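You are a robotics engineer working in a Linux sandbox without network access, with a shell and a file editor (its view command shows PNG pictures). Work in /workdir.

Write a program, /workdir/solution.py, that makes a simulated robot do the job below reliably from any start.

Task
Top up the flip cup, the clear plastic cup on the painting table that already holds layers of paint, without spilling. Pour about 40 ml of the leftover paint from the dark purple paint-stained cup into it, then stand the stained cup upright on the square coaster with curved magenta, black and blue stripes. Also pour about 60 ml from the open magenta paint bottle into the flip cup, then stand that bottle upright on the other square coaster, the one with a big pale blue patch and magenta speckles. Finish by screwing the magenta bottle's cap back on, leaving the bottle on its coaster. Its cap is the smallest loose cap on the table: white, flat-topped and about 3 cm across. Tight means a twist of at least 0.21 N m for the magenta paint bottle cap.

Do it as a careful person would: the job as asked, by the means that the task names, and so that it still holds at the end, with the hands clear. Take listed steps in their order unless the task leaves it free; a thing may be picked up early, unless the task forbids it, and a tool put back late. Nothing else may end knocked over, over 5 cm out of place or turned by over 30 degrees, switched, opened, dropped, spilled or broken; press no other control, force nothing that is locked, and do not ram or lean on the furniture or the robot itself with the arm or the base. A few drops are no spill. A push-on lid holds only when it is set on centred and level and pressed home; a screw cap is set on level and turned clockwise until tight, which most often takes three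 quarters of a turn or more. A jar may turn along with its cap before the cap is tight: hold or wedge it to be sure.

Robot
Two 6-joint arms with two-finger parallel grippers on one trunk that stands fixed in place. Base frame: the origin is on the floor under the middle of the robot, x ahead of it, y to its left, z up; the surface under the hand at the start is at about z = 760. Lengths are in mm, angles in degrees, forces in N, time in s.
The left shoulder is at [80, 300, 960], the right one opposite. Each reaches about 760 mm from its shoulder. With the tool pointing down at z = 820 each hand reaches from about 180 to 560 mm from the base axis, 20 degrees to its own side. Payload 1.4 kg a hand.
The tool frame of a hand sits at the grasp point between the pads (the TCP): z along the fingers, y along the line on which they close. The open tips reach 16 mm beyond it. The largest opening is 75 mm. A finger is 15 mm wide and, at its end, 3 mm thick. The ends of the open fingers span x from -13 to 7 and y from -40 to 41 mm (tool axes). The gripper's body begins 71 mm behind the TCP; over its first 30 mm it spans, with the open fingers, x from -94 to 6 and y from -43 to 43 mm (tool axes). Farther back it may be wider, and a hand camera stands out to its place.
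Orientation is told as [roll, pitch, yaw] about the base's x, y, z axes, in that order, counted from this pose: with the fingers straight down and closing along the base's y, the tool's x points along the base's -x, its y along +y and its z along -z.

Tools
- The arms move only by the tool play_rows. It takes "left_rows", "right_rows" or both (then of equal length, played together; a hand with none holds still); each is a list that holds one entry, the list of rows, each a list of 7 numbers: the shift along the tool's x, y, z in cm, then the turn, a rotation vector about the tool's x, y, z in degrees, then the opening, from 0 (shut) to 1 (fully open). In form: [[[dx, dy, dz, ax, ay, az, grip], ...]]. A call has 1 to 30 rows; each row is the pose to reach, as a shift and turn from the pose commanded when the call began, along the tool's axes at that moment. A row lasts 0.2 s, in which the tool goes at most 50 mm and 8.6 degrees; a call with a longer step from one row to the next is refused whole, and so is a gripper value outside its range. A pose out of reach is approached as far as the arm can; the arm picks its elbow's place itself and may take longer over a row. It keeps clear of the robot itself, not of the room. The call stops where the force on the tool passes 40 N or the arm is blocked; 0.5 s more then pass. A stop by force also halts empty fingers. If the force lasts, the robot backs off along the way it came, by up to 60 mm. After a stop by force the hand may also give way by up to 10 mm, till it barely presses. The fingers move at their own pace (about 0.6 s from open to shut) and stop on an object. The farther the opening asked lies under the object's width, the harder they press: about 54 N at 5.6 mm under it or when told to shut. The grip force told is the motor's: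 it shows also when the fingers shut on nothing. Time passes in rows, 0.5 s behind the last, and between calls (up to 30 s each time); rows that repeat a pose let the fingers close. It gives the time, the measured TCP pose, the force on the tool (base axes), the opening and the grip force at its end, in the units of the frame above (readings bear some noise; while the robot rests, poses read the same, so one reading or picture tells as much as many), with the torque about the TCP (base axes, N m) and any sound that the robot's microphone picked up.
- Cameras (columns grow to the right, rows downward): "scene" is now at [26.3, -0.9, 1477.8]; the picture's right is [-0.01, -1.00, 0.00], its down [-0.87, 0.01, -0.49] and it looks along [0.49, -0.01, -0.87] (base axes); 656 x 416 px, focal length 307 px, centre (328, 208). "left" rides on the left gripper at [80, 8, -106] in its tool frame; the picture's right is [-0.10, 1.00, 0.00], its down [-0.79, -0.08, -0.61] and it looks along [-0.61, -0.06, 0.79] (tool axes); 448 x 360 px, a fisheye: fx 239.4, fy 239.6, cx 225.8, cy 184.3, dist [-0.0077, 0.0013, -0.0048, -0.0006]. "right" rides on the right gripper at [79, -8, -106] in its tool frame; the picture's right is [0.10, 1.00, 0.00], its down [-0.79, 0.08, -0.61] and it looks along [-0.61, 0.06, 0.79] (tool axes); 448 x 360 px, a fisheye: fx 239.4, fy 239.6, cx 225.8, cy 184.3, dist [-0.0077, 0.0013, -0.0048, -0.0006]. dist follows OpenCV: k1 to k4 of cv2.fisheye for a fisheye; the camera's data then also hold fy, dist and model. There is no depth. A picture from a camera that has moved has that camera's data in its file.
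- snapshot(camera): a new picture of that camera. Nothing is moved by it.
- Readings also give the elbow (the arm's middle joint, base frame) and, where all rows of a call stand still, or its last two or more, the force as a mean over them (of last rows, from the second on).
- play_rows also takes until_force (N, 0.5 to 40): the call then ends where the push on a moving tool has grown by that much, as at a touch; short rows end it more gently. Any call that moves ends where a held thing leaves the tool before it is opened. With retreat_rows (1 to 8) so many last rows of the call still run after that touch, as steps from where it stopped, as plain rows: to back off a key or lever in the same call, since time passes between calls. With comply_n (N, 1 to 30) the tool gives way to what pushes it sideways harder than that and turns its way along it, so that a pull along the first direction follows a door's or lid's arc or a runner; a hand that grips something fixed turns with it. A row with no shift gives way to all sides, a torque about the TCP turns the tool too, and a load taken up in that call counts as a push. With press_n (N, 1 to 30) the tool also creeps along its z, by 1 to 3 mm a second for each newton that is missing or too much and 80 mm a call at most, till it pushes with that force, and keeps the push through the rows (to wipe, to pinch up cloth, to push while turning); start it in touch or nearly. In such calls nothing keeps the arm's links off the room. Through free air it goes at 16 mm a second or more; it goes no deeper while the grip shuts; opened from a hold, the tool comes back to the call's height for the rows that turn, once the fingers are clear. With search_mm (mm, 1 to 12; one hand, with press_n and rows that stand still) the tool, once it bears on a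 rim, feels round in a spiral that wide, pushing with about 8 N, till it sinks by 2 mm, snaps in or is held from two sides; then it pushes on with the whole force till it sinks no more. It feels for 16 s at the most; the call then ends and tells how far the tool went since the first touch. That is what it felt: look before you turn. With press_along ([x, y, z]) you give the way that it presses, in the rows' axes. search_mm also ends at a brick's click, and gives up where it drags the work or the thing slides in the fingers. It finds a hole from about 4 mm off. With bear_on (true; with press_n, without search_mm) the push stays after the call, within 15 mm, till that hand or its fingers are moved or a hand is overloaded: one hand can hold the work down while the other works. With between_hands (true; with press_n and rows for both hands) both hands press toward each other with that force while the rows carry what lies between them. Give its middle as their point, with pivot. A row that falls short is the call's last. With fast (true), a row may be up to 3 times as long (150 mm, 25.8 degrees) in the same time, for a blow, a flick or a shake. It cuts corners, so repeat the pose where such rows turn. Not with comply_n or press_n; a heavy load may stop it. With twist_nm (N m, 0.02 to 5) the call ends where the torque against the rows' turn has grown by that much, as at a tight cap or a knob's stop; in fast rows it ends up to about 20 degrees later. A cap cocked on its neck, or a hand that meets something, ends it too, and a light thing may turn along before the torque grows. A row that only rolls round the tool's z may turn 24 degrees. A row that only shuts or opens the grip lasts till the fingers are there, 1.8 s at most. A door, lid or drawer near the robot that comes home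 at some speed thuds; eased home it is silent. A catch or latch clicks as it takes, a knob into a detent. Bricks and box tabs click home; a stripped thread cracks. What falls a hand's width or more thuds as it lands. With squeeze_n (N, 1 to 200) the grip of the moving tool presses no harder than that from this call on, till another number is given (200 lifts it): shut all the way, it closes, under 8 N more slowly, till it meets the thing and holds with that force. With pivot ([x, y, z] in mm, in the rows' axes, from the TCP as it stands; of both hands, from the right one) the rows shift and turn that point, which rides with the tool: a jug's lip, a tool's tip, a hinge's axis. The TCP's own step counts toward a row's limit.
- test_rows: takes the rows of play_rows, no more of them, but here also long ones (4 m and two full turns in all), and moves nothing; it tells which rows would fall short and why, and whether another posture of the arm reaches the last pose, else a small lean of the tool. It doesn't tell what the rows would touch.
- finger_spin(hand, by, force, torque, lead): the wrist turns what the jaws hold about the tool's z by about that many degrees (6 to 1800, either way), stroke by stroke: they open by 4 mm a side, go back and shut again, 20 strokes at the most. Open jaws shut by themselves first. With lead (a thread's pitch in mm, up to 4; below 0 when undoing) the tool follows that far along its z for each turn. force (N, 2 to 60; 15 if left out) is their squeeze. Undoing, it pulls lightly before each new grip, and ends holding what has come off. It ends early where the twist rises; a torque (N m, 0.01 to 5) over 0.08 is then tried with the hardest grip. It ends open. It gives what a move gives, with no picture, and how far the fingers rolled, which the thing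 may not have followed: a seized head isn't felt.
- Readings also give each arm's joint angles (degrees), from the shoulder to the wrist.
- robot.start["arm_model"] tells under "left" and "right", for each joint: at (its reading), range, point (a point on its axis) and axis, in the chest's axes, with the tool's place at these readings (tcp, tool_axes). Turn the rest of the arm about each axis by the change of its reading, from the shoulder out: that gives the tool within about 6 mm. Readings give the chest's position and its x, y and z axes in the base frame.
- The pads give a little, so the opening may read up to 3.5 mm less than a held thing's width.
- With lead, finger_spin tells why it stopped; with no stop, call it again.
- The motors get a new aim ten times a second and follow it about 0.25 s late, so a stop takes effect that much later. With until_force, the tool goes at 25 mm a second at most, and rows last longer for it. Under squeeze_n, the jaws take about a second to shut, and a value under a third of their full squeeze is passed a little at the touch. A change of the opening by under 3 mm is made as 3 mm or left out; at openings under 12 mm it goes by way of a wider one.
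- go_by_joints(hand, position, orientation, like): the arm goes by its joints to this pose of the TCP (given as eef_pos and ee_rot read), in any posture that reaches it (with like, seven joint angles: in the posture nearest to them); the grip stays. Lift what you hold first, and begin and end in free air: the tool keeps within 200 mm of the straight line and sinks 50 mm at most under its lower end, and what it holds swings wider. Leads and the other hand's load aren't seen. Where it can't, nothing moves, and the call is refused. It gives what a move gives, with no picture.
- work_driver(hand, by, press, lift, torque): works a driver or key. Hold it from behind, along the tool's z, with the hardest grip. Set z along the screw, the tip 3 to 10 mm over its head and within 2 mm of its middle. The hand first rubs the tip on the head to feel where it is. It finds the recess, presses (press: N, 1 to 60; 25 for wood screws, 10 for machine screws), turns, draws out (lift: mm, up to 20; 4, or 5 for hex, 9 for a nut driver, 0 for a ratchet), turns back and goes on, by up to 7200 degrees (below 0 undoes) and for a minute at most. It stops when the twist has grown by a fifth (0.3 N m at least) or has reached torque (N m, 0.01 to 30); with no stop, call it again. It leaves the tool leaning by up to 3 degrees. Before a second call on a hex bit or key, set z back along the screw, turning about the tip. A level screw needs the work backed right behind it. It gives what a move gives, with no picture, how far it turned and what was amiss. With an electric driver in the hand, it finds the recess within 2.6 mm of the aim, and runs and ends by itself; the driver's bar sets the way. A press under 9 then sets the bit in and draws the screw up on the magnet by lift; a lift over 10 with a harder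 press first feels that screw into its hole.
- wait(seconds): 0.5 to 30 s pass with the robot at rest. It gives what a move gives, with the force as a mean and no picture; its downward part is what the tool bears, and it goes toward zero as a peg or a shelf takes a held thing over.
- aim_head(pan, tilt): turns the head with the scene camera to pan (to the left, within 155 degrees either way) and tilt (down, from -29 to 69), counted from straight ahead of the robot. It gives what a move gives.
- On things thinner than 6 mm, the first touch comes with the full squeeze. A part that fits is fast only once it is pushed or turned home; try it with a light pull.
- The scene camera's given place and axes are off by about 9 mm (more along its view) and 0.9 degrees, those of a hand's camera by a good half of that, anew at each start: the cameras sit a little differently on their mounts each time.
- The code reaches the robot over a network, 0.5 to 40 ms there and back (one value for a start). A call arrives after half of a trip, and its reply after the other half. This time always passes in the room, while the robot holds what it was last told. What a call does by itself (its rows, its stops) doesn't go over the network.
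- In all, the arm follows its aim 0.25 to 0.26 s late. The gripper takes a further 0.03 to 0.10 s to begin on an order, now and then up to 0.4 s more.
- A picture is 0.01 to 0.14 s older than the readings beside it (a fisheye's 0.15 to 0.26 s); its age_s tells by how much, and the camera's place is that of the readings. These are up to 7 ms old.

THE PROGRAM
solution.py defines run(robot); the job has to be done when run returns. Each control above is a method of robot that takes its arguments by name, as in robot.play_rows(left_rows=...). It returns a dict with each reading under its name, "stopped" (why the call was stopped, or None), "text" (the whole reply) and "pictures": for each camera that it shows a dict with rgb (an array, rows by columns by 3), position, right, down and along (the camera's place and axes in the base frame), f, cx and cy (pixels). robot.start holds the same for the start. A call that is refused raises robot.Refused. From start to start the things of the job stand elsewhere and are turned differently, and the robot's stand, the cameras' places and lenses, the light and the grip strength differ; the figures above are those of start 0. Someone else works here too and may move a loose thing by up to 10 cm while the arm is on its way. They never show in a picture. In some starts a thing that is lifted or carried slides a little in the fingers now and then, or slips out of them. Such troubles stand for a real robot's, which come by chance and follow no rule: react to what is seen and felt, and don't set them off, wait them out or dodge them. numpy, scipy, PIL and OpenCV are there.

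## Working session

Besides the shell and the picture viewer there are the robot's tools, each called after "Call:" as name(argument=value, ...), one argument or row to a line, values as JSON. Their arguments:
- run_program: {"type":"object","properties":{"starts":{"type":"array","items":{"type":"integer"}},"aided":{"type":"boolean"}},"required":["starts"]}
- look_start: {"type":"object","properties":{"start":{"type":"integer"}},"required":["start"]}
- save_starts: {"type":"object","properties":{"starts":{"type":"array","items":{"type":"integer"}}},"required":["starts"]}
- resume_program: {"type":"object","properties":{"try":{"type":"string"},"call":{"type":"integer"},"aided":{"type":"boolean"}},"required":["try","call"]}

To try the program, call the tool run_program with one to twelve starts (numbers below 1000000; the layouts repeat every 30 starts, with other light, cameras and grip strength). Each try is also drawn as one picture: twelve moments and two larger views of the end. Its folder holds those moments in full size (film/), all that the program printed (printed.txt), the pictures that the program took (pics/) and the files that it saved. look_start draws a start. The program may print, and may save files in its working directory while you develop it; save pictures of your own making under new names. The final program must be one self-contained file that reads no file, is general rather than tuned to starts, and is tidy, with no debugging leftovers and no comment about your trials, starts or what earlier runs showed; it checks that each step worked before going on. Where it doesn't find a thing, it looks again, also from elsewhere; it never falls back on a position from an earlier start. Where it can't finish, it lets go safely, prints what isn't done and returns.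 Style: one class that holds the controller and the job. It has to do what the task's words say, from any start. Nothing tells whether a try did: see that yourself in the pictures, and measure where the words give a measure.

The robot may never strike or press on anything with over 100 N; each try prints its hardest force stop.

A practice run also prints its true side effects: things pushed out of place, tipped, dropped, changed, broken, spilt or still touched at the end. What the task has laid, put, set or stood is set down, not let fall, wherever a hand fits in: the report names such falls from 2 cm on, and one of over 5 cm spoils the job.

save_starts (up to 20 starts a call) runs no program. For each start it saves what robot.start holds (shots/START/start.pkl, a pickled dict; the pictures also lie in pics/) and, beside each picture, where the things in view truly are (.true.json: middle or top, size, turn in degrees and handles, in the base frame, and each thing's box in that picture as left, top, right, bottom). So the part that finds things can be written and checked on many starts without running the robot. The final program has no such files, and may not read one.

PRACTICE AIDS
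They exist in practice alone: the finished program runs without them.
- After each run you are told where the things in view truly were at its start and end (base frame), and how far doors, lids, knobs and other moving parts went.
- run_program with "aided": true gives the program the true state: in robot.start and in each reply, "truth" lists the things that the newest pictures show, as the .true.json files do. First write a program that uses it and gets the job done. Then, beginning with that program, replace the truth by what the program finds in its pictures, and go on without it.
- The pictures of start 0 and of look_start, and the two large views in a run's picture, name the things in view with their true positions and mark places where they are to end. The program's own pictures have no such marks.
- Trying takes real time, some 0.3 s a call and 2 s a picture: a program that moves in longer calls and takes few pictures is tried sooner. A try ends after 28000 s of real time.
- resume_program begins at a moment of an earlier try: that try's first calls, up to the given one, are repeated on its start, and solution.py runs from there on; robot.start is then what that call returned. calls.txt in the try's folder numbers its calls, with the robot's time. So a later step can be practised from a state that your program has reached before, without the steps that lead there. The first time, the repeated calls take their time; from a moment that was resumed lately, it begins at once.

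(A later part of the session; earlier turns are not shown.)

```bash
cd /workdir; cat src/3_control.py
```

```text
class PaintJob:
    """The controller of both arms, and the job."""

    def __init__(self, robot):
        self.robot = robot
        self.reading = dict(robot.start)
        self.calibration = np.zeros(48)
        self.covariance = np.diag(np.r_[SCENE_SPREAD, ARM_SPREAD, ARM_SPREAD] ** 2)
        self.scene = None
        self.things = {}
        self.level = USUAL_LEVEL
        self.failures = 0
        self.poured = dict.fromkeys(POURS, 0)
        self.arms = {}
        for side in SIGN:
            place, axes = self.read_pose(side)
            camera = self.make_view(side, robot.start['pictures'][side])
            self.arms[side] = SimpleNamespace(
                aim=(place, axes), lag=np.zeros(6), grip=1.0, held=None,
                seen_at=self.joints(side), mount=(axes.T @ (camera.place - place),
                                                  axes.T @ camera.axes))

    # ---- Readings and calibration ----

    def call(self, tool, **arguments):
        reply = getattr(self.robot, tool)(**arguments)
        self.reading.update(reply)
        return reply

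    def read_pose(self, side):
        axes = Rotation.from_euler('xyz', self.reading[side + '_ee_rot'], degrees=True)
        return np.array(self.reading[side + '_eef_pos'], float), axes.as_matrix() @ TOOL_DOWN

    def joints(self, side):
        return inverse(side, *self.read_pose(side))

    def width(self, side):
        return self.reading[side + '_gripper_width']

    def true_skeleton(self, side, q, calibration=None):
        errors = (self.calibration if calibration is None else calibration)[PART[side]]
        joints, place, axes = skeleton(side, q + errors[OFFSET] + errors[DRIFT])
        return joints + errors[SHIFT], place + errors[SHIFT], axes

    def pose(self, side):
        """Where the tool truly is."""
        return self.true_skeleton(side, self.joints(side))[1:]

    def held_pose(self, side):
        """Foot point and axes of what a hand holds."""
        (place, axes), held = self.pose(side), self.arms[side].held
        return place + axes @ held.foot, axes @ held.axes

    def tool_pose(self, side, foot, axes):
        """The tool's pose that gives the held thing this foot point and these axes."""
        held = self.arms[side].held
        tool = axes @ held.axes.T
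        return foot - tool @ held.foot, tool

    def joints_for(self, side, pose):
        """The joint readings at which the tool truly has this pose."""
        errors = self.calibration[PART[side]]
        return inverse(side, pose[0] - errors[SHIFT], pose[1]) - errors[OFFSET] - errors[DRIFT]

    def mount(self, side, calibration):
        error = calibration[PART[side]][MOUNT]
        place, axes = self.arms[side].mount
        return place + error[:3], turn(error[3:]) @ axes

    def place_camera(self, view, calibration):
        """Set a view's place and axes according to a calibration."""
        if view.camera == 'scene':
            error = calibration[PART['scene']]
            view.place, view.axes = view.told[0] + error[:3], turn(error[3:]) @ view.told[1]
        else:
            _, place, axes = self.true_skeleton(view.camera, view.joints, calibration)
            shift, rotation = self.mount(view.camera, calibration)
            view.place, view.axes = place + axes @ shift, axes @ rotation

    def refine(self, misfit, start, tolerance):
        """Calibration and covariance that weigh pixel misfits against what is known so far."""
        root = np.linalg.cholesky(self.covariance)
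        state = np.linalg.solve(root, start - self.calibration)
        for _ in range(4):
            calibration = self.calibration + root @ state
            error = misfit(calibration)
            slope = np.array([misfit(calibration + 1e-3 * step) - error for step in root.T]) * 1e3
            weight = 1 / (tolerance * np.sqrt(1 + (error ** 2).sum(1, keepdims=True) / tolerance ** 2))
            slope = (slope * weight).reshape(len(state), -1)
            information = slope @ slope.T + np.eye(len(state))
            state -= np.linalg.solve(information, slope @ (error * weight).ravel() + state)
        return self.calibration + root @ state, root @ np.linalg.inv(information) @ root.T

    def register(self, view):
        """Update the calibration from the cloth in a hand's view; tell whether it was found."""
        arm, scene = self.arms[view.camera], self.scene
        drift = np.arange(48)[PART[view.camera]][DRIFT]
        kept = np.exp(-np.linalg.norm(view.joints - arm.seen_at) / 40 - 0.02)
        arm.seen_at = view.joints
        self.calibration[drift] *= kept
        self.covariance[drift] *= kept
        self.covariance[:, drift] *= kept
        self.covariance[drift, drift] += (1 - kept ** 2) * ARM_SPREAD[DRIFT] ** 2

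        def misfit(calibration):
            self.place_camera(view, calibration)
            self.place_camera(scene, calibration)
            return project(view, on_table(scene, there)) - here

        rough = self.covariance.diagonal()[PART[view.camera]][OFFSET].max() > 2
        result, found = (self.calibration, self.covariance), False
        for search, tolerance in ((24, 4), (8, 2), (4, 1)) if rough else ((7, 2), (4, 1)):
            self.place_camera(view, result[0])
            self.place_camera(scene, result[0])
            here, there = match_cloth(view, scene, search)
            if len(here) < 10:
                break
            if search > 10:
                error = misfit(result[0])
                alike = np.linalg.norm(error[:, None] - error, axis=-1) < 9
                here, there = (pixels[alike[alike.sum(1).argmax()]] for pixels in (here, there))
            result = self.refine(misfit, result[0], tolerance)
        else:
            fitting = np.linalg.norm(misfit(result[0]), axis=1) < 1.6
            found = fitting.sum() >= max(10, 0.45 * len(fitting))
        if found:
            self.calibration, self.covariance = result
        self.place_camera(view, self.calibration)
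        self.place_camera(scene, self.calibration)
        return found

    def calibrate_mount(self, side, views):
        """Fix the camera's place on the hand from the open fingertips, dark in all views."""
        bright = np.sort([view.rgb.mean(-1, dtype=np.float32) for view in views], 0)[-1]
        limit = 0.45 * (np.percentile(bright[170:260, 100:350], 10)
                        + np.percentile(bright[130:200, 100:350], 60))
        dark = cv2.resize(bright[120:250], None, fx=4, fy=4, interpolation=cv2.INTER_CUBIC) < limit
        labels = cv2.connectedComponents(dark.astype(np.uint8))[1]
        points = FINGERTIP * [[1, -1, 1], [1, 1, 1]]

        def tips(calibration):
            place, axes = self.mount(side, calibration)
            return to_pixels(views[0], (points - place) @ axes)

        seen = []
        for (column, _), outward in zip(tips(self.calibration), (-1, 1)):
            rows, columns = np.nonzero(labels == labels[4 * 110, int(4 * (column + 18 * outward))])
            top = rows.min()
            seen.append([(columns[rows < top + 16].mean() - 1.5) / 4, (top - 2) / 4 + 120])
        if np.abs(tips(self.calibration) - seen).max() < 20:
            self.calibration, self.covariance = self.refine(
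                lambda calibration: tips(calibration) - seen, self.calibration, 0.8)

    # ---- Pictures ----

    def make_view(self, camera, picture):
        left, _, right = np.linalg.svd(np.c_[picture['right'], picture['down'], picture['along']])
        told = np.array(picture['position'], float), left @ right
        fisheye = picture.get('model') == 'fisheye'
        return SimpleNamespace(
            camera=camera, rgb=np.ascontiguousarray(picture['rgb']), told=told,
            place=told[0], axes=told[1], joints=self.joints(camera) if camera in SIGN else None,
            focal=np.array([picture['f'], picture.get('fy', picture['f'])]),
            centre=np.array([picture['cx'], picture['cy']]) - 0.5,
            level=self.level, edges={}, lens=np.r_[picture['dist'][::-1], 1] if fisheye else None)

    def snapshot(self, camera):
        view = self.make_view(camera, self.call('snapshot', camera=camera)['pictures'][camera])
        self.place_camera(view, self.calibration)
        return view

    def look(self, camera):
        """A calibrated view, with the parts that the robot itself hides marked."""
        self.call('wait', seconds=0.5)
        view = self.snapshot(camera)
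        view.open = self.open_part(view)
        if camera in SIGN:
            view.registered = self.register(view)
        return view

    def open_part(self, view):
        """Mask that is 1 where the robot is not in the way."""
        mask = np.ones(view.rgb.shape[:2], np.uint8)
        ball = ring(12) @ view.axes.T
        for side in SIGN:
            place, axes = self.pose(side)
            if side != view.camera:
                for sphere in self.spheres(side, self.joints(side), with_load=False):
                    hide(mask, view, sphere[:3] + ball * (sphere[3] + 6))
                continue
            half = self.width(side) / 2
            for sign in (-1, 1):
                finger = [(7, half - 1, 17), (7, half + 4, 17), (-9, half - 1, 16),
                          (-94, half - 1, -62), (7, half - 1, -64), (7, half + 24, -52)]
                hide(mask, view, place + (np.array(finger) * [1, sign, 1]) @ axes.T)
            body = itertools.product((-94, 8), np.linspace(-45, 45, 5), (-100, -62))
            hide(mask, view, place + np.array(list(body)) @ axes.T)
        if view.lens is not None:
            lit = np.zeros_like(mask)
            mask &= cv2.circle(lit, tuple(view.centre.astype(int).tolist()), 245, 1, -1)
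        return mask.astype(np.float32)

    # ---- Motion ----

    def rows(self, side, poses):
        """The argument that takes a hand through these poses."""
        (place, axes), grip = self.arms[side].aim, self.arms[side].grip
        return {side + '_rows': [[np.r_[axes.T @ (p - place) / 10, turn_vector(axes.T @ a), grip].tolist()
                                  for p, a in poses]]}

    def send(self, side, poses, **options):
        """Play commanded poses, one a row; return the reason if the robot stopped early."""
        arm = self.arms[side]
        for first in range(0, len(poses), 30):
            part = poses[first:first + 30]
            reply = self.call('play_rows', **self.rows(side, part), **options)
            arm.aim = part[-1]
            trouble = reply['stopped'] or ('out of reach' in reply['text'] and 'out of reach')
            if trouble or 'press_n' in options:
                arm.aim, arm.lag = self.read_pose(side), np.zeros(6)
            self.check_grip(side, trouble)
            if trouble:
                return trouble
        return None

    def check_grip(self, side, trouble):
        """Give up the present step if the fingers have lost what they held."""
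        arm = self.arms[side]
        if arm.held and arm.grip == 0:
            if trouble:
                self.call('wait', seconds=1.0)
            if self.width(side) < GRASPS[arm.held.name].widths[0] - 6:
                name = arm.held.name
                self.things[name], arm.held = np.r_[self.held_pose(side)[0][:2], TABLE], None
                raise RuntimeError(f'the {name} slipped out of the fingers')

    def follow(self, side, path, pace=1.0, **options):
        """Go through joint readings, keeping the present sag and allowing for joint friction."""
        arm = self.arms[side]
        path = np.vstack([self.joints(side), *path])
        poses = [forward(side, q) for q in path]
        steps = [max(np.linalg.norm(b[0] - a[0]) / 30,
                     np.linalg.norm(turn_vector(a[1].T @ b[1])) / 5, 1e-6)
                 for a, b in zip(poses, poses[1:])]
        along = np.r_[0, np.cumsum(steps)] / pace
        count = int(along[-1] * 1.1) + 1
        speeds = np.minimum(np.minimum(np.arange(count), np.arange(count)[::-1]) + 1, 3.0)
        while along[-1] * speeds.max() > speeds.sum():
            speeds = np.insert(speeds, len(speeds) // 2, 3.0)
        stations = np.cumsum(speeds) / speeds.sum() * along[-1]
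        last = path[0]
        sag = inverse(side, *arm.aim) - last - JOINT_FRICTION * arm.lag
        commands = []
        for q in np.array([np.interp(stations, along, joint) for joint in path.T]).T:
            arm.lag = np.clip(arm.lag + (q - last) / 0.1, -1, 1)
            last = q
            commands.append(forward(side, np.clip(q + sag + JOINT_FRICTION * arm.lag,
                                                  JOINT_RANGE[:, 0] + 0.3, JOINT_RANGE[:, 1] - 0.3)))
        return self.send(side, commands, **options)

    def glide(self, side, pose, pace=0.4, **options):
        """Move the tool along a straight line."""
        path = [self.joints_for(side, step) for step in straight(self.pose(side), pose)]
        return self.follow(side, path, pace, **options)

    def settle(self, side, pose, tolerance=1.2):
        """Work off what sag and friction have left of the way to a pose."""
        for _ in range(4):
            place, axes = self.pose(side)
            if max(np.linalg.norm(place - pose[0]),
                   2 * np.linalg.norm(turn_vector(axes.T @ pose[1]))) < tolerance:
                break
            if self.glide(side, pose):
                break

    def set_grip(self, side, opening, **options):
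        arm = self.arms[side]
        arm.grip = opening
        self.send(side, [arm.aim] * (6 if opening == 0 else 3), **options)

    # ---- Planning ----

    def spheres(self, side, q, with_load=True, width=None):
        joints, place, axes = self.true_skeleton(side, q)
        spheres = arm_spheres(side, joints, place, axes, width or self.width(side))
        held = self.arms[side].held
        if held and with_load:
            points = place + (held.foot + held.skin @ held.axes.T) @ axes.T
            spheres = np.vstack([spheres, np.c_[points, np.zeros(len(points))]])
        return spheres

    def clearance(self, side, path, ignore=(), other=None, width=None):
        """Least gap to the things, table, far clutter, trunk and other arm at each step."""
        if other is None:
            other = self.spheres(OTHER[side], self.joints(OTHER[side]))
        spheres = np.array([self.spheres(side, q, width=width) for q in path])
        points, radii = spheres[..., :3], spheres[..., 3]
        x, y, z = np.moveaxis(points, -1, 0)
        gaps = [z - TABLE + 14, np.maximum(x - 30, np.abs(y) - 100),
                np.hypot((x - 165).clip(0), (z - 905).clip(0)) + np.where(radii > 45, 100, 0)]
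        gaps += [distance_to(SHAPES[name], points - foot) + (14 if name in PATTERNS else 0)
                 for name, foot in self.things.items() if name not in ignore]
        if 'flip cup' in self.things:
            edge = max(self.things['flip cup'][0] + 60, 640)
            gaps += [np.maximum(edge + depth - x, z - TABLE - height)
                     for depth, height in ((0, 85), (150, 300))]
        if len(other):
            squares = ((points ** 2).sum(-1)[..., None] + (other[:, :3] ** 2).sum(1)
                       - 2 * points @ other[:, :3].T)
            gaps.append((np.sqrt(np.abs(squares)) - other[:, 3]).min(-1) - 12)
        return (np.min(gaps, 0) - radii).min(1)

    def merit(self, side, poses, enough=35, **options):
        """How well a set of poses keeps off obstacles and joint stops; below 0 if it does not."""
        path = [self.joints_for(side, pose) for pose in poses]
        margin = joint_margin(path) - 2
        if margin < 0:
            return margin - 100
        gap = self.clearance(side, path, **options).min()
        return gap if gap < 0 else np.sqrt(min(gap / enough, 1) * min(margin / 12, 1))

    def swing(self, side, start, end):
        """Joint readings from one pose to another, by the joints; a held thing stays upright."""
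        first, last = self.joints_for(side, start), self.joints_for(side, end)
        path = np.linspace(first, last, int(np.abs(last - first).max() / 3) + 2)[1:]
        held = self.arms[side].held
        if held is None or held.name == 'cap':
            return list(path)
        leans = np.linspace(start[1] @ held.axes[:, 2], end[1] @ held.axes[:, 2], len(path) + 1)[1:]
        poses = [self.true_skeleton(side, q)[1:] for q in path]
        return [self.joints_for(side, (place, turn_onto(axes @ held.axes[:, 2], lean) @ axes))
                for (place, axes), lean in zip(poses, leans)]

    def candidate_paths(self, side, goal, exits):
        """Reachable ways to a pose that begin with one of some shifts, the shortest first."""
        start = self.pose(side)
        routes, least = [], min(0.5, joint_margin(self.joints(side)) - 0.5)
        detours = [None] if self.arms[side].held else [None, self.home(side)]
        detours += [((start[0] + goal[0]) / 2 * [1, 1, 0] + [x, y * SIGN[side], 1040],
                     start[1] @ turn(turn_vector(start[1].T @ goal[1]) / 2))
                    for x, y in ((0, 0), (-80, 0), (0, 120), (60, 60))]
        for shift, drop, via in itertools.product(exits, RISES, detours):
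            high, over = (start[0] + shift, start[1]), (goal[0] + drop * UP, goal[1])
            stations = [high, over] if via is None else [high, via, over]
            length = sum(np.linalg.norm(a[0] - b[0]) for a, b in zip(stations, stations[1:]))
            routes.append((length + np.linalg.norm(shift) + drop + 100 * len(stations), stations))
        for _, stations in sorted(routes, key=lambda route: route[0]):
            if joint_margin([self.joints_for(side, pose) for pose in stations]) < least:
                continue
            path = [self.joints_for(side, pose) for pose in straight(start, stations[0])]
            for a, b in zip(stations, stations[1:]):
                path += self.swing(side, a, b)
            path += [self.joints_for(side, pose) for pose in straight(stations[-1], goal)]
            if joint_margin(path) >= least:
                yield path

    def allowed(self, side, path):
        """Whether the robot would let an arm go this way past its own body and other arm."""
        poses = [forward(side, q) for q in path[::-(len(path) // 30 + 1)][::-1]]
        return 'would meet' not in self.call('test_rows', **self.rows(side, poses))['text']

    def clear_paths(self, side, goal):
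        """Ways to a pose that keep well clear of everything, then those that barely do."""
        ends = self.clearance(side, [self.joints(side), self.joints_for(side, goal)])
        narrow = []
        for exits, least in ((np.multiply.outer(RISES, UP), -14),
                             (np.vstack([ring(6) * 40 + z * UP for z in (40, 100)]), -np.inf)):
            for path in itertools.islice(self.candidate_paths(side, goal, exits), 100):
                moved = np.abs(np.array(path)[:, None] - [path[0], path[-1]]).max(-1)
                gaps = self.clearance(side, path)
                wanted = np.minimum((ends - 3 + moved * 1.5).min(1), 30)
                if np.all(gaps >= wanted):
                    yield path
                elif np.all(gaps > np.minimum(wanted - 6, 0)):
                    narrow.append(((gaps - wanted).min(), path))
            narrow.sort(key=lambda way: -way[0])
            while narrow and narrow[0][0] > least:
                yield narrow.pop(0)[1]

    def route(self, side, goal):
        """A short and clear way to a pose, or None."""
        paths = itertools.islice(self.clear_paths(side, goal), 8)
        return next((path for path in paths if self.allowed(side, path)), None)

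    def pursue(self, side, path):
        """Follow a route to its end, or give up the present step."""
        if path is None:
            raise RuntimeError(f'the {side} hand has no clear way')
        trouble = self.follow(side, path, 0.6 if self.arms[side].held else 1.0)
        if trouble:
            raise RuntimeError(f'the {side} hand was stopped: {trouble}')

    def travel(self, side, goal):
        self.pursue(side, self.route(side, goal))

    def approach(self, side, path, name, watcher):
        """Follow a route toward a thing, unless a look on the way shows that it was moved."""
        known, zone = self.things[name], SHAPES[name] + [0, MOVED_BY]
        if path is not None and zone[-1, 0] > 30:
            stop = np.argmax([(distance_to(zone, spheres[:, :3] - known) - spheres[:, 3]).min() < 12
                              for spheres in (self.spheres(side, q) for q in path)])
            if stop > 2:
                self.pursue(side, path[:stop])
                self.find(name, [self.look(watcher)])
                if np.linalg.norm(self.things[name] - known) > 15:
                    return False
                path = path[stop:]
        self.pursue(side, path)
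        return True

    @staticmethod
    def home(side):
        return np.array([340.0, 340.0 * SIGN[side], 1015.0]), attitude(0, 72)

    def calibrate(self):
        """Take the scene picture that all others refer to, and let each hand see the table."""
        for side in SIGN:
            place, axes = self.pose(side)
            self.glide(side, (place + 100 * UP, axes), 1.0)
            self.travel(side, self.home(side))
        self.call('aim_head', pan=0, tilt=55)
        self.scene = self.look('scene')
        self.scene.cloth = self.scene.open
        views = []
        for side, sign in SIGN.items():
            own = [self.look(side)]
            for x, y, azimuth, pitch in ((370, 170, 10, 75), (520, 190, 5, 60), (420, 130, 70, 66)):
                self.travel(side, (np.array([x, y * sign, 1000.0]), attitude(-azimuth * sign, pitch)))
                own.append(self.look(side))
            self.travel(side, self.home(side))
            if sum(view.registered for view in own) < 2:
                raise RuntimeError(f'the {side} camera does not recognise the table')
            self.calibrate_mount(side, own)
            views += [view for view in own if view.registered]
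        scene = PART['scene']
        gain = self.covariance[:, scene] @ np.linalg.inv(self.covariance[scene, scene])
        self.covariance -= 0.9999 * gain @ self.covariance[scene]
        return [view for view in views if self.register(view)]
```

```bash
cd /workdir; cat src/4_find.py src/5_handle.py
```

```text
    # ---- Finding things ----

    def mask_for(self, name, view):
        """Where in a view neither the robot nor another thing hides a thing."""
        mask = view.open.copy()
        bodies = {other: (foot, np.eye(3)) for other, foot in self.things.items()}
        bodies.update({arm.held.name: self.held_pose(side)
                       for side, arm in self.arms.items() if arm.held})
        reach = np.linalg.norm(bodies[name][0] - view.place) if name in bodies else np.inf
        for other, (foot, axes) in bodies.items():
            behind = np.linalg.norm(foot - view.place) > reach + 20 and name not in PATTERNS
            if other != name and SHAPES[other][-1, 0] > 30 and not behind:
                hide(mask, view, foot + (skin(SHAPES[other]) * 1.04) @ axes.T)
        return mask

    def search(self, name, views, centre, reach):
        masks = [self.mask_for(name, view) for view in views]
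        if name in PATTERNS:
            return search_coaster(name, views, masks, centre, reach)
        taken = [(foot, SHAPES[name][0, 1] + SHAPES[other][0, 1])
                 for other, foot in self.things.items() if other != name and other not in PATTERNS]
        return search_round(name, views, masks, centre, reach, taken)

    def find(self, name, views):
        """Measure a thing's place anew, also if it was moved; tell whether it was seen."""
        known = self.things[name]
        foot, match = self.search(name, views, known, 15)
        if match < GOOD_MATCH[name] + 0.1:
            if all(view.camera in SIGN for view in views):
                views = views + [self.look('scene')]
            joint = self.search(name, views, known, 15)
            elsewhere, better = self.search(name, views, known, 135)
            if better > joint[1] + 0.07:
                foot, match = elsewhere, better
            elif joint[1] > match:
                foot, match = joint
        if match >= GOOD_MATCH[name]:
            self.things[name] = foot
        return match >= GOOD_MATCH[name]

    def check_hold(self, side, views):
        """Measure how far the held thing has slid and turned between the fingers."""
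        held, (place, axes) = self.arms[side].held, self.pose(side)
        spread = np.zeros((4, 6))
        spread[0, :3], spread[1, :3], spread[2, 3:] = 3 * axes[:, 0], 3 * axes[:, 2], 5 * axes[:, 1]
        spread[3, :3] = 7 * axes @ held.axes[:, 2]
        masks = [self.mask_for(held.name, view) for view in views]
        if held.name == 'cap':
            spread[:3] *= 0.6
            spread[3, :3] = 0.7 * axes[:, 1]
            masks = [np.ones_like(mask) for mask in masks]
        score = partial(joint_likeness, held.name, views, masks)
        foot, lean, match, before = fit_pose(score, place, *self.held_pose(side), spread)
        if match >= 0.8 * GOOD_MATCH[held.name] and (match > before + 0.06 or held.name == 'cap'):
            held.foot, held.axes = axes.T @ (foot - place), axes.T @ lean

    def own_score(self, side):
        """A new picture by a hand's camera, as a score for poses of its load in the tool's frame."""
        view = self.snapshot(side)
        view.place, view.axes = self.mount(side, self.calibration)
        return partial(held_likeness, self.arms[side].held.name, view)

    def mark_hold(self, side):
        """Note how a hand's own camera sees the cup or the bottle that it has just gripped."""
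        held = self.arms[side].held
        spread = np.diag([3, 3, 3, 2, 2, 2])[:3 if held.name == 'cup' else 6]
        *held.seen, held.match, _ = fit_pose(self.own_score(side), np.zeros(3), held.foot, held.axes, spread)

    def has_slid(self, side):
        """Follow any slip of the cup or the bottle in the fingers; tell whether it was large."""
        held = self.arms[side].held
        if held.name not in POURS:
            return False
        pinch, before = -held.foot @ held.axes, held.foot + held.skin @ held.axes.T
        slip, match, unmoved = search_slip(self.own_score(side), *held.seen, pinch)
        if np.hypot(slip[0] / 3, slip[1] / 4) > 1 and match > max(unmoved + 0.07, 0.55 * held.match):
            held.seen = [part[0] for part in slipped(*held.seen, pinch, slip[None])]
            (held.foot,), (held.axes,) = slipped(held.foot, held.axes, pinch, slip[None])
        return np.linalg.norm(held.foot + held.skin @ held.axes.T - before, axis=1).max() > 11

    def glance(self):
        """See in the scene camera whether anything has been moved."""
        view = self.look('scene')
        for name, known in self.things.items():
            covered = any(np.linalg.norm(foot - known) < 40 and foot[2] > known[2]
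                          for foot in self.things.values())
            if name == 'cap' or covered:
                continue
            _, match = self.search(name, [view], known, 10)
            if match < GOOD_MATCH[name]:
                foot, better = self.search(name, [view], known, 135)
                if better > max(GOOD_MATCH[name], match) + 0.07:
                    self.things[name] = foot

    def viewpoints(self, side, name, height, ranges, elevations, busy=()):
        """Poses from which a hand sees a thing past the other arm's poses, best first."""
        other = OTHER[side]
        path = [self.joints_for(other, pose) for pose in busy] or [self.joints(other)]
        arm = np.vstack([self.spheres(other, q) for q in path])
        screen = np.vstack([self.spheres(other, q, with_load=False) for q in path])
        target = self.things[name] + height * UP
        shift = self.mount(side, self.calibration)[0]
        rest = self.joints_for(side, self.home(side))
        choices = []
        for azimuth, reach, elevation, off, roll in itertools.product(
                range(-120, 121, 15), ranges, elevations, (12, 26), (0, -90, 90, 180)):
            axes = attitude(azimuth, elevation, roll)
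            camera = target - reach * axes[:, 2]
            sight = np.linspace(target, camera, 20)[4:] + np.multiply.outer([-18, 0, 18], axes[:, 1])[:, None]
            axes = axes @ turn([0, off, 0])
            pose = camera - axes @ shift, axes
            merit = self.merit(side, [pose], 45, other=arm)
            if merit < 0.3:
                continue
            sight = sight.reshape(-1, 3)
            free = min([(np.linalg.norm(sight[:, None] - screen[:, :3], axis=-1) - screen[:, 3]).min()]
                       + [distance_to(SHAPES[thing], sight - foot).min()
                          for thing, foot in self.things.items() if thing != name])
            if name == 'flip cup':
                free = min(free, (np.linalg.norm(sight[:, None] - arm[:, :3], axis=-1) - arm[:, 3]).min())
            effort = np.abs(self.joints_for(side, pose) - rest).sum() / 1200 + reach / 500
            choices.append((merit + min(free, 15) / 25 - effort, azimuth, pose))
        choices.sort(key=lambda choice: -choice[0])
        distinct = []
        for _, azimuth, pose in choices:
            if all(abs(azimuth - earlier) > 25 for earlier, _ in distinct):
                distinct.append((azimuth, pose))
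        return [pose for _, pose in distinct]

    def watch(self, side, name, height=10, ranges=(280, 350, 440), elevations=(40, 55), busy=()):
        """Bring a free hand's camera to where it sees a thing; return that view."""
        views = []
        for _ in range(3):
            poses = self.viewpoints(side, name, height, ranges, elevations, busy)[:4]
            for pose in poses[self.failures:] + poses[:self.failures]:
                path = self.route(side, pose)
                if path is None:
                    continue
                if not self.approach(side, path, name, side):
                    break
                views.append(self.look(side))
                if self.find(name, views[-1:]):
                    return views[-1]
            else:
                break
        foot, match = self.search(name, views + [self.look('scene')], *WORKSPACE)
        if match < 0.85 * GOOD_MATCH[name] or not views:
            raise RuntimeError(f'the {name} cannot be found')
        self.things[name] = foot
        return views[-1]

    def survey(self):
        """Calibrate, and find all things of the job."""
        views = self.calibrate()
        for name in ('cup', 'bottle', 'flip cup', 'striped coaster', 'pale coaster', 'cap'):
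            some = [self.scene] + views[1::2]
            self.things[name], match = self.search(name, some, *WORKSPACE)
            if match < GOOD_MATCH[name]:
                self.watch('left' if self.things[name][1] > 0 else 'right', name)
        for name, foot in self.things.items():
            hide(self.scene.cloth, self.scene, foot + skin(SHAPES[name]) * [0.9, 0.9, 1])

    # ---- Taking and setting down ----

    @staticmethod
    def way_in(grasp, foot, azimuth):
        axes = attitude(azimuth, grasp.pitch, grasp.roll)
        return [(foot - back * heading(azimuth) + up * UP, axes) for back, up in grasp.way]

    def grasp_merit(self, side, name, grasp, azimuth):
        way = self.way_in(grasp, self.things[name], azimuth)
        return (self.merit(side, way, ignore=[name], width=75 * grasp.opening)
                - abs(azimuth - np.mean(grasp.azimuths)) / 1000)

    def reach_for(self, side, name, grasp, azimuth):
        """Go in on a thing, looking on the way, and grip it; back out if that fails."""
        planned = self.things[name]
        self.arms[side].grip = grasp.opening
        self.travel(side, self.way_in(grasp, planned, azimuth)[0])
        for stage in range(len(grasp.way)):
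            pose = self.way_in(grasp, self.things[name], azimuth)[stage]
            if self.glide(side, pose, 0.35):
                break
            self.settle(side, pose)
            if stage == len(grasp.way) - 1:
                continue
            view, known = self.look(side), self.things[name]
            foot, match = self.search(name, [view], known, 12)
            if match < (0.6 if stage else 0.9) * GOOD_MATCH[name] or np.linalg.norm(foot - planned) > 14:
                break
            if name == 'bottle':
                foot = foot - heading(azimuth) * (heading(azimuth) @ (foot - known))
            if match >= 0.9 * GOOD_MATCH[name]:
                self.things[name] = foot
        else:
            self.set_grip(side, 0.0, squeeze_n=grasp.squeeze)
            if grasp.widths[0] < self.width(side) < grasp.widths[1]:
                return True
            self.set_grip(side, grasp.opening)
        for pose in self.way_in(grasp, planned, azimuth)[:stage][::-1]:
            self.glide(side, pose)
        return False

    def grip(self, side, name, grasps, extra_merit=lambda pose: 0):
        """Find a thing where it stands and shut the fingers on it; return their azimuth."""
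        for _ in range(4):
            self.glance()
            self.watch(side, name)
            choices = [(self.grasp_merit(side, name, grasp, azimuth), grasp, azimuth)
                       for grasp in grasps for azimuth in grasp.azimuths]
            choices = [(merit + extra_merit(self.way_in(grasp, self.things[name], azimuth)[-1]),
                        grasp, azimuth) for merit, grasp, azimuth in choices if merit > -8]
            for _, grasp, azimuth in sorted(choices, key=lambda choice: -choice[0])[:8]:
                if self.route(side, self.way_in(grasp, self.things[name], azimuth)[0]) is not None:
                    break
            else:
                raise RuntimeError(f'the {name} is out of reach')
            if self.reach_for(side, name, grasp, azimuth):
                return azimuth
        raise RuntimeError(f'the {name} could not be gripped')

    def take(self, side, name):
        """Grip a thing and lift it, unless the hand holds it already."""
        arm = self.arms[side]
        if arm.held:
            return
        azimuth = self.grip(side, name, [GRASPS[name]])
        place, axes = self.pose(side)
        origin = self.things.pop(name)
        arm.held = SimpleNamespace(
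            name=name, origin=origin, azimuth=azimuth, skin=skin(SHAPES[name]),
            foot=axes.T @ (origin - place) * [1, 0, 1], axes=axes.T @ turn([0, 0, azimuth]))
        if name in POURS:
            self.mark_hold(side)
        self.glide(side, (place + 70 * UP, axes))
        self.settle(side, (place + 70 * UP, axes), 4)

    def set_down(self, side, foot, azimuth):
        """Lower the held thing till it stands, let go and draw back."""
        arm, facing = self.arms[side], turn([0, 0, azimuth])
        name = arm.held.name
        near = self.tool_pose(side, foot + 14 * UP, facing)
        self.glide(side, near)
        self.settle(side, near, 2)
        if self.has_slid(side):
            raise RuntimeError(f'the {name} has slid in the fingers')
        for _ in range(9):
            height = self.held_pose(side)[0][2]
            self.glide(side, self.tool_pose(side, np.r_[foot[:2], height - 5], facing), 0.15)
            if self.held_pose(side)[0][2] > height - 2 and height < foot[2] + 8:
                break
        self.relax(side)
        self.things[name], arm.held = np.r_[self.held_pose(side)[0][:2], foot[2]], None
        self.release(side)

    def relax(self, side):
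        """Bring the command back to where the tool is, so that it presses on nothing."""
        arm = self.arms[side]
        self.send(side, [pose for step in straight(arm.aim, self.read_pose(side))
                         for pose in (step, step)])
        arm.lag = np.zeros(6)

    def release(self, side, distance=70):
        """Open the fingers and draw them back from what stands between them."""
        self.set_grip(side, 1.0)
        self.glide(side, self.drawn_back(self.pose(side), distance), 0.35)

    @staticmethod
    def drawn_back(pose, distance=70):
        place, axes = pose
        if axes[2, 2] < -0.85:
            return place + 45 * UP, axes
        return place - distance * axes[:, 2] * [1, 1, 0] / np.hypot(*axes[:2, 2]) + 6 * UP, axes

    def stand_on(self, side, name, coaster):
        """Stand a thing on a coaster, watched by the other hand."""
        watcher, azimuths = OTHER[side], GRASPS[name].azimuths

        def top():
            return self.things[coaster] + COASTER_SHAPE[-1, 0] * UP

        def poses(azimuth):
            place, axes = self.tool_pose(side, top(), turn([0, 0, azimuth]))
            return [(place + rise * UP, axes) for rise in (115, 45, 0)] + [self.drawn_back((place, axes))]

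        self.take(side, name)
        self.glance()
        self.has_slid(side)
        for _ in range(4):
            planned = self.things[coaster]
            azimuth = max(azimuths, key=lambda azimuth: self.merit(
                side, poses(azimuth)[1:], ignore=[coaster], other=(), width=75)
                - abs(azimuth - np.mean(azimuths)) / 1000)
            high, low = poses(azimuth)[:2]
            self.watch(watcher, coaster, busy=poses(azimuth) + [self.pose(side)])
            if np.linalg.norm(self.things[coaster] - planned) > 15:
                continue
            self.travel(side, low)
            if self.has_slid(side):
                continue
            view = self.look(watcher)
            self.check_hold(side, [view, self.look('scene')])
            seen = self.find(coaster, [view])
            if not seen:
                self.glide(side, high)
                seen = self.find(coaster, [self.look(watcher)])
            if seen and np.linalg.norm(self.things[coaster] - planned) < 15:
                break
        else:
            raise RuntimeError(f'the {name} or the {coaster} does not stay in place')
        self.set_down(side, top(), azimuth)
        if not self.stands_on(name, coaster, [self.look(watcher), self.look('scene')]):
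            raise RuntimeError(f'the {name} is not seen standing on the {coaster}')
        self.go_home()

    def stands_on(self, name, coaster, views):
        """Whether a thing is seen upright and near the middle of a coaster."""
        seen = self.find(name, views)
        foot, match = self.search(coaster, views, self.things[coaster], MOVED_BY + 20)
        if match >= GOOD_MATCH[coaster] + 0.07 and np.linalg.norm(foot - self.things[coaster]) > 20:
            self.things[coaster] = foot
        return seen and np.linalg.norm((self.things[name] - self.things[coaster])[:2]) < 22

    def go_home(self):
        """Take the empty hands out of the way, the higher one first."""
        for side in sorted(SIGN, key=lambda side: -self.pose(side)[0][2]):
            away = np.linalg.norm(self.pose(side)[0] - self.home(side)[0])
            if not self.arms[side].held and away > 30:
                self.travel(side, self.home(side))
```

```bash
cd /workdir; cat src/6_pour.py src/8_job.py src/dbg.py
```

```text
    # ---- Pouring ----

    def pour_pose(self, side, way, tilt, rise=0):
        """The tool's pose that tilts the held thing with its lip over the flip cup, just clear."""
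        held, flip = self.arms[side].held, self.things['flip cup']
        azimuth, toward = way
        height, radius = SHAPES[held.name][-1]
        lean = turn(np.cross(UP, heading(toward)) * tilt)
        axes = lean @ turn([0, 0, azimuth])
        foot = flip - 6 * heading(toward) - lean @ (radius * heading(toward) + height * UP)
        place, tool = self.tool_pose(side, foot, axes)
        hand = arm_spheres(side, np.zeros((4, 3)), place, tool, self.width(side))[:HAND_SPHERES]
        body = np.vstack([hand, np.c_[foot + held.skin @ axes.T, np.zeros(len(held.skin))]])
        aside = np.hypot(*(body[:, :2] - flip[:2]).T) - FLIP_SHAPE[-1, 1] - body[:, 3]
        below = body[:, 3] + POUR_GAP - np.maximum(aside - 8, 0) * 1.2 - (body[:, 2] - flip[2])
        return place + (FLIP_SHAPE[-1, 0] + below.max() + rise) * UP, tool

    def pour_poses(self, side, way):
        tilts = POURS[self.arms[side].held.name].tilts
        return [self.pour_pose(side, way, tilts[0], 40)] + [self.pour_pose(side, way, t) for t in tilts]

    def plan_pour(self, side):
        """Azimuth of the fingers and direction of a low pour across them, from the hand's side."""
        held, choices = self.arms[side].held, []
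        lip = held.foot + held.axes[:, 2] * SHAPES[held.name][-1, 0]
        for azimuth, aside in itertools.product(range(-130, 91, 5), (45, 60, 75, 90)):
            for way in ((azimuth, azimuth - aside), (azimuth, azimuth + aside)):
                across = -SIGN[side] * heading(way[1])[1]
                if across < 0:
                    continue
                poses = self.pour_poses(side, way)
                merit = self.merit(side, poses, ignore=['flip cup'], other=())
                fall = (poses[3][0] + poses[3][1] @ lip)[2] - TABLE - FLIP_SHAPE[-1, 0]
                choices.append((merit - fall / 300 + across / 5 + aside / 250, merit, way))
        _, merit, way = max(choices)
        if merit < 0:
            raise RuntimeError('the flip cup is out of reach')
        return way

    def approach_flip_cup(self, side):
        """Bring the watching hand and the paint to the flip cup; return the way to pour."""
        watcher = OTHER[side]
        self.glance()
        self.has_slid(side)
        for _ in range(4):
            planned = self.things['flip cup']
            way = self.plan_pour(side)
            poses = self.pour_poses(side, way)
            self.watch(watcher, 'flip cup', 70, (270, 310, 360), (50, 58), poses + [self.pose(side)])
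            if (np.linalg.norm(self.things['flip cup'] - planned) > 15
                    or not self.approach(side, self.route(side, poses[0]), 'flip cup', watcher)
                    or self.has_slid(side)):
                continue
            view = self.look(watcher)
            if self.find('flip cup', [view]) and np.linalg.norm(self.things['flip cup'] - planned) < 15:
                return way, view
        raise RuntimeError('the flip cup cannot be kept in view')

    def read_gauge(self, side, gauge):
        """Update the paint's rise by its edge on the wall and, once it is marbled, by its pattern."""
        view = self.snapshot(OTHER[side])
        level, contrast = paint_level(gauge, view, self.level - 4, self.level + 9)
        sure = contrast > 0.35 * gauge.contrast
        if sure:
            self.level = level
        gauge.rise = self.level - gauge.base
        if any(self.poured.values()):
            sure = follow_pattern(gauge, view) or sure and gauge.rise > max(gauge.swell, FIRST_RISE)
            gauge.rise = max(gauge.rise, gauge.swell)
        gauge.unsure = 0 if sure else gauge.unsure + 1

    def dose(self, side, way, gauge, wanted):
        """Tilt step by step till the paint will rise by the wanted height; return the tilt."""
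        plan = POURS[self.arms[side].held.name]
        tilt, history = plan.tilts[0], []
        for _ in range(150):
            if self.has_slid(side):
                break
            self.read_gauge(side, gauge)
            history.append((self.reading['time_s'], gauge.rise))
            then, before = history[max(len(history) - 3, 0)]
            rate = ML_PER_MM * max(gauge.rise - before, 0) / max(history[-1][0] - then, 0.5)
            flowing = gauge.rise > history[0][1] + FIRST_RISE
            if gauge.unsure > 2 or ML_PER_MM * (wanted - gauge.rise) < plan.tail + 0.5 * rate:
                break
            if gauge.unsure or flowing and rate > 3.5:
                self.call('wait', seconds=0.5)
            elif tilt < plan.tilts[-1]:
                tilt += plan.step if flowing else 2.0
                if self.glide(side, self.pour_pose(side, way, tilt)):
                    break
            else:
                break
        return tilt

    def pour(self, side, name):
        """Pour into the flip cup while the other hand watches the level."""
        plan = POURS[name]
        self.take(side, name)
        if self.poured[name] < ENOUGH * plan.amount:
            self.pour_rest(side, name)
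        if self.poured[name] < ENOUGH * plan.amount:
            raise RuntimeError(f'only {self.poured[name]:.0f} ml have come from the {name}')
        print(f'Poured about {self.poured[name]:.0f} ml from the {name}.')
        self.go_home()

    def pour_rest(self, side, name):
        """Tilt once for what is still missing, and back along the same way."""
        plan = POURS[name]
        way, view = self.approach_flip_cup(side)
        gauge = make_gauge(view, self.things['flip cup'])
        self.level, unseen = gauge.base, 0 if any(self.poured.values()) else SKIN_HEIGHT
        over, low = self.pour_poses(side, way)[:2]
        tilts = np.arange(plan.tilts[0], plan.tilts[-1], 3)
        path = np.array([self.joints_for(side, self.pour_pose(side, way, tilt)) for tilt in tilts])
        self.glide(side, low)
        self.settle(side, low, 3)
        tilt = self.dose(side, way, gauge, (plan.amount - self.poured[name]) / ML_PER_MM - unseen)
        self.follow(side, path[tilts <= tilt][::-1])
        self.call('wait', seconds=3.0)
        self.read_gauge(side, gauge)
        if gauge.rise > FIRST_RISE:
            self.poured[name] += ML_PER_MM * (gauge.rise + unseen)
        self.glide(side, over)

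    # ---- The job ----

    def inspect(self):
        """See that all is as asked, and stand anew what has left its coaster."""
        self.clear_hands()
        for side, name, coaster in PLACINGS:
            if self.arms[side].held or not (
                    self.stands_on(name, coaster, [self.look('scene')])
                    or self.stands_on(name, coaster, [self.watch(side, name), self.look('scene')])):
                self.stand_on(side, name, coaster)
        self.go_home()

    def let_go(self):
        """Put what the hands still carry back where it was taken from, and clear them."""
        for side, arm in self.arms.items():
            held = arm.held
            if held:
                self.has_slid(side)
                facing = turn([0, 0, held.azimuth])
                self.travel(side, self.tool_pose(side, held.origin + 45 * UP, facing))
                self.set_down(side, held.origin, held.azimuth)
        self.clear_hands()

    def attempt(self, text, step, tries=4):
        """Try a step till it works, watching from elsewhere each time; tell whether it did."""
        for self.failures in range(tries):
            try:
                if self.failures:
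                    self.clear_hands()
                step()
                return True
            except Exception as trouble:
                print(f'Trouble in {text}: {trouble}')
        return False

    def run(self):
        steps = [('finding the things', self.survey)]
        for side, name, coaster in PLACINGS:
            steps += [(f'pouring from the {name}', partial(self.pour, side, name)),
                      (f'standing the {name} on the {coaster}',
                       partial(self.stand_on, side, name, coaster))]
        steps += [('screwing the cap on', self.close_bottle), ('the final check', self.inspect)]
        for index, (text, step) in enumerate(steps):
            if not self.attempt(text, step):
                self.attempt('letting go', self.let_go, 2)
                print('Not done:', '; '.join(text for text, _ in steps[index:]))
                return
        print('The job is done.')


def run(robot):
    PaintJob(robot).run()

import pickle, traceback, copy, time
NAMES={'cup':'paint stained cup','flip cup':'flip cup','striped coaster':'magenta and black coaster','bottle':'magenta paint bottle','pale coaster':'pale blue and magenta coaster','cap':'magenta paint bottle cap'}
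class Dbg(PaintJob):
    n=0; calls=0
    def log(self,*a): print(f"[{self.calls} {self.reading['time_s']:.0f}]",*a,file=self.f,flush=True)
    def call(self,tool,**a):
        r=super().call(tool,**a); self.calls+=1
        with open('record.pkl','ab') as f: pickle.dump((self.calls,tool,a,{k:v for k,v in r.items() if k not in('pictures','text')}),f)
        for t in r.get('truth') or []: self.T[t['name']]=t; self.fresh[t['name']]=self.calls
        extra=[l for l in r['text'].split('\n') if not l.startswith(('left_','right_','chest','head','time','left joints allow','right joints allow','taken','stops so far')) and l.strip()]
        if extra or r['stopped']: self.log('>>',tool,extra or r['stopped'])
        return r
    def save(self,v,tag):
        d=dict(vars(v)); d['edges']={}; d['open']=np.packbits(v.open>.5) if hasattr(v,'open') else None; d.pop('cloth',0)
        v.n=self.n
        pickle.dump({'view':d,'T':dict(self.T),'things':dict(self.things),'held':{s:(a.held,self.pose(s),self.width(s)) for s,a in self.arms.items()},'t':self.reading['time_s'],'off':self.off},open(f'v{self.n:03d}_{v.camera}_{tag}.pkl','wb')); self.n+=1
    def look(self,c):
        v=super().look(c); self.save(v,'look')
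        if c!='scene' and self.things and not v.registered: self.log('unregistered',v.n,c)
        return v
    def heldtruth(self):
        for s,a in self.arms.items():
            if a.held and self.fresh.get(NAMES[a.held.name],-9)>=self.calls-2:
                t=self.T[NAMES[a.held.name]]; f,A=self.held_pose(s); c=f+A[:,2]*{'cup':62,'bottle':85,'cap':8.5}[a.held.name]
                return 'err',c-t['centre']-self.off,'tilt',round(np.degrees(np.arccos(min(A[2,2],1))),1),t['tilt'],'w',self.width(s)
        return ()
    def check_hold(self,side,views):
        h=self.arms[side].held; f,A=h.foot.copy(),h.axes.copy(); b=self.heldtruth(); super().check_hold(side,views)
        self.log('  hold',h.name,[v.n for v in views],np.array(_last[0][2:])*10,*b,*(('=>',*self.heldtruth()[:4],'d',h.foot-f,round(turn_vector(h.axes@A.T)[1],1)) if (h.foot!=f).any() else ()))
    def has_slid(self,side):
        h=self.arms[side].held; f=h.foot.copy(); r=super().has_slid(side)
        if h.name!='cap':
            self.save(self.snap,'own'); self.log('  own',self.snap.n,_sl[0][0][:2],np.array([*_sl[0][1:],h.match])*10,*(('CHANGED',r) if (h.foot!=f).any() else ()),*self.heldtruth())
        return r
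    def mark_hold(self,side):
        super().mark_hold(side); h=self.arms[side].held; self.save(self.snap,'mark'); self.log('  mark',self.snap.n,(h.seen[0]-h.foot)@h.axes,turn_vector(h.axes.T@h.seen[1]),round(h.match,2),*self.heldtruth())
    def rel(self):
        c,b=self.T.get(NAMES['cap']),self.T.get(NAMES['bottle'])
        return ('true rel',np.array(c['centre'])-b['centre']-[0,0,93.5],'tilts',c['tilt'],b['tilt']) if c and b else ()
    def find_mouth(self,g):
        m=super().find_mouth(g); self.log('  mouth',m,'d',m-g,'rel',self.held_pose('right')[0]-m,*self.rel()); return m
    def lower_cap(self,m,az):
        h=super().lower_cap(m,az); self.log('  lowered',self.held_pose('right')[0]-m,self.reading['right_wrist_force'],*self.rel()); return h
    def swivel(self,foot,az,**k):
        r=super().swivel(foot,az,**k); self.log('  swivel',az,round(r[0],1),bool(r[1]),self.held_pose('right')[0]-foot,self.reading['right_wrist_force'],self.reading['right_ft_torque'],self.width('right'),*self.rel(),[self.T[NAMES[k]]['yaw'] for k in('cap','bottle') if self.T]); return r
    def err(self,name,foot):
        t=self.T.get(NAMES[name]); return (foot-t['centre']-self.off)[:2] if t else foot
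    def search(self,name,views,centre,reach):
        foot,m=super().search(name,views,centre,reach)
        if reach!=10 or m<GOOD_MATCH[name]: self.log('search',name,[getattr(v,'n','?') for v in views],reach,self.err(name,foot),round(float(m),2))
        return foot,m
    def survey(self):
        super().survey()
        if self.T: self.off=np.r_[np.mean([self.err(k,f) for k,f in self.things.items()],0),0]
        self.log('off',self.off,self.calibration[:6])
        for s in SIGN: self.log(s,*[self.calibration[PART[s]][k] for k in(OFFSET,SHIFT,MOUNT)])
    def snapshot(self,c):
        self.snap=super().snapshot(c); return self.snap
    def read_gauge(self,side,gauge):
        super().read_gauge(side,gauge); self.save(self.snap,'pour'); x=self.arms[side]
        self.log('  pour',self.snap.n,np.array([self.level,10*_lv[0][1],gauge.unsure,gauge.swell]),round(np.degrees(np.arccos(self.held_pose(side)[1][2,2])),1),self.T[NAMES[x.held.name]]['tilt'] if self.T else '')
    def pursue(self,side,path):
        if self.things and path is not None: self.log('pursue',side,self.true_skeleton(side,path[-1])[1],path[-1].round(),len(path))
        return super().pursue(side,path)
    def send(self,side,poses,**o):
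        r=super().send(side,poses,**o)
        if sys._getframe(1).f_code.co_name in('prove_twist','feel_for_neck'): self.log('  twist',round(self.cap_azimuth(),1),self.reading['right_ft_torque'],self.reading['right_wrist_force'],self.held_pose('right')[0],*self.rel(),[self.T[NAMES[k]]['yaw'] for k in('cap','bottle') if self.T])
        return r
    def attempt(self,text,step,tries=3):
        def s():
            try: step()
            except Exception: self.log(traceback.format_exc(limit=-4)); raise
        return super().attempt(text,s,tries)
import sys
_last=[0]; _fit=fit_pose; _lv=[0]; _pl=paint_level
def paint_level(*a): _lv[0]=_pl(*a); return _lv[0]
_sl=[0]; _ss=search_slip
def search_slip(*a): _sl[0]=_ss(*a); return _sl[0]
def fit_pose(*a): _last[0]=_fit(*a); return _last[0]
def _wrap(name):
    def f(self,*a,**k):
        self.log('==',name,*[x for x in a if isinstance(x,(str,int,float,np.integer))])
        if name in CHECK:
            d={k:v for k,v in vars(self).items() if k not in('robot','f','snap')}; d['reading']={k:v for k,v in d['reading'].items() if k!='pictures'}; d['scene']=copy.copy(d['scene']); d['scene'].edges={}
            pickle.dump(d,open(f'state{self.calls:03d}_{name}.pkl','wb'))
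        t=time.process_time(); r=getattr(PaintJob,name)(self,*a,**k)
        if r is not None and not isinstance(r,SimpleNamespace): self.log('  ->',name,r,f'{time.process_time()-t:.0f}s')
        return r
    setattr(Dbg,name,f)
CHECK=('pour','stand_on','close_bottle','steady_bottle','seat_cap','screw')
for _n in('take','pour','stand_on','set_down','reach_for','close_bottle','seat_cap','screw','plan_pour','steady_bottle','release','dose','inspect','stands_on','let_go'):
    if hasattr(PaintJob,_n): _wrap(_n)
STATE=None
def experiment(j): j.run()
def run(robot):
    np.set_printoptions(precision=1,suppress=True,linewidth=170)
    if STATE:
        j=Dbg.__new__(Dbg); vars(j).update(pickle.load(open(STATE,'rb'))); j.robot=robot; j.reading.update(robot.start)
    else:
        j=Dbg(robot); j.T={}; j.fresh={}; j.off=np.zeros(3)
    j.f=open('log.txt','w')
    import builtins; globals()['print']=lambda *a,**k:(builtins.print(*a,**k),k or j.log('PRINT',*a))
    try: experiment(j)
    except Exception: j.log(traceback.format_exc()); print(traceback.format_exc()[-400:])
```

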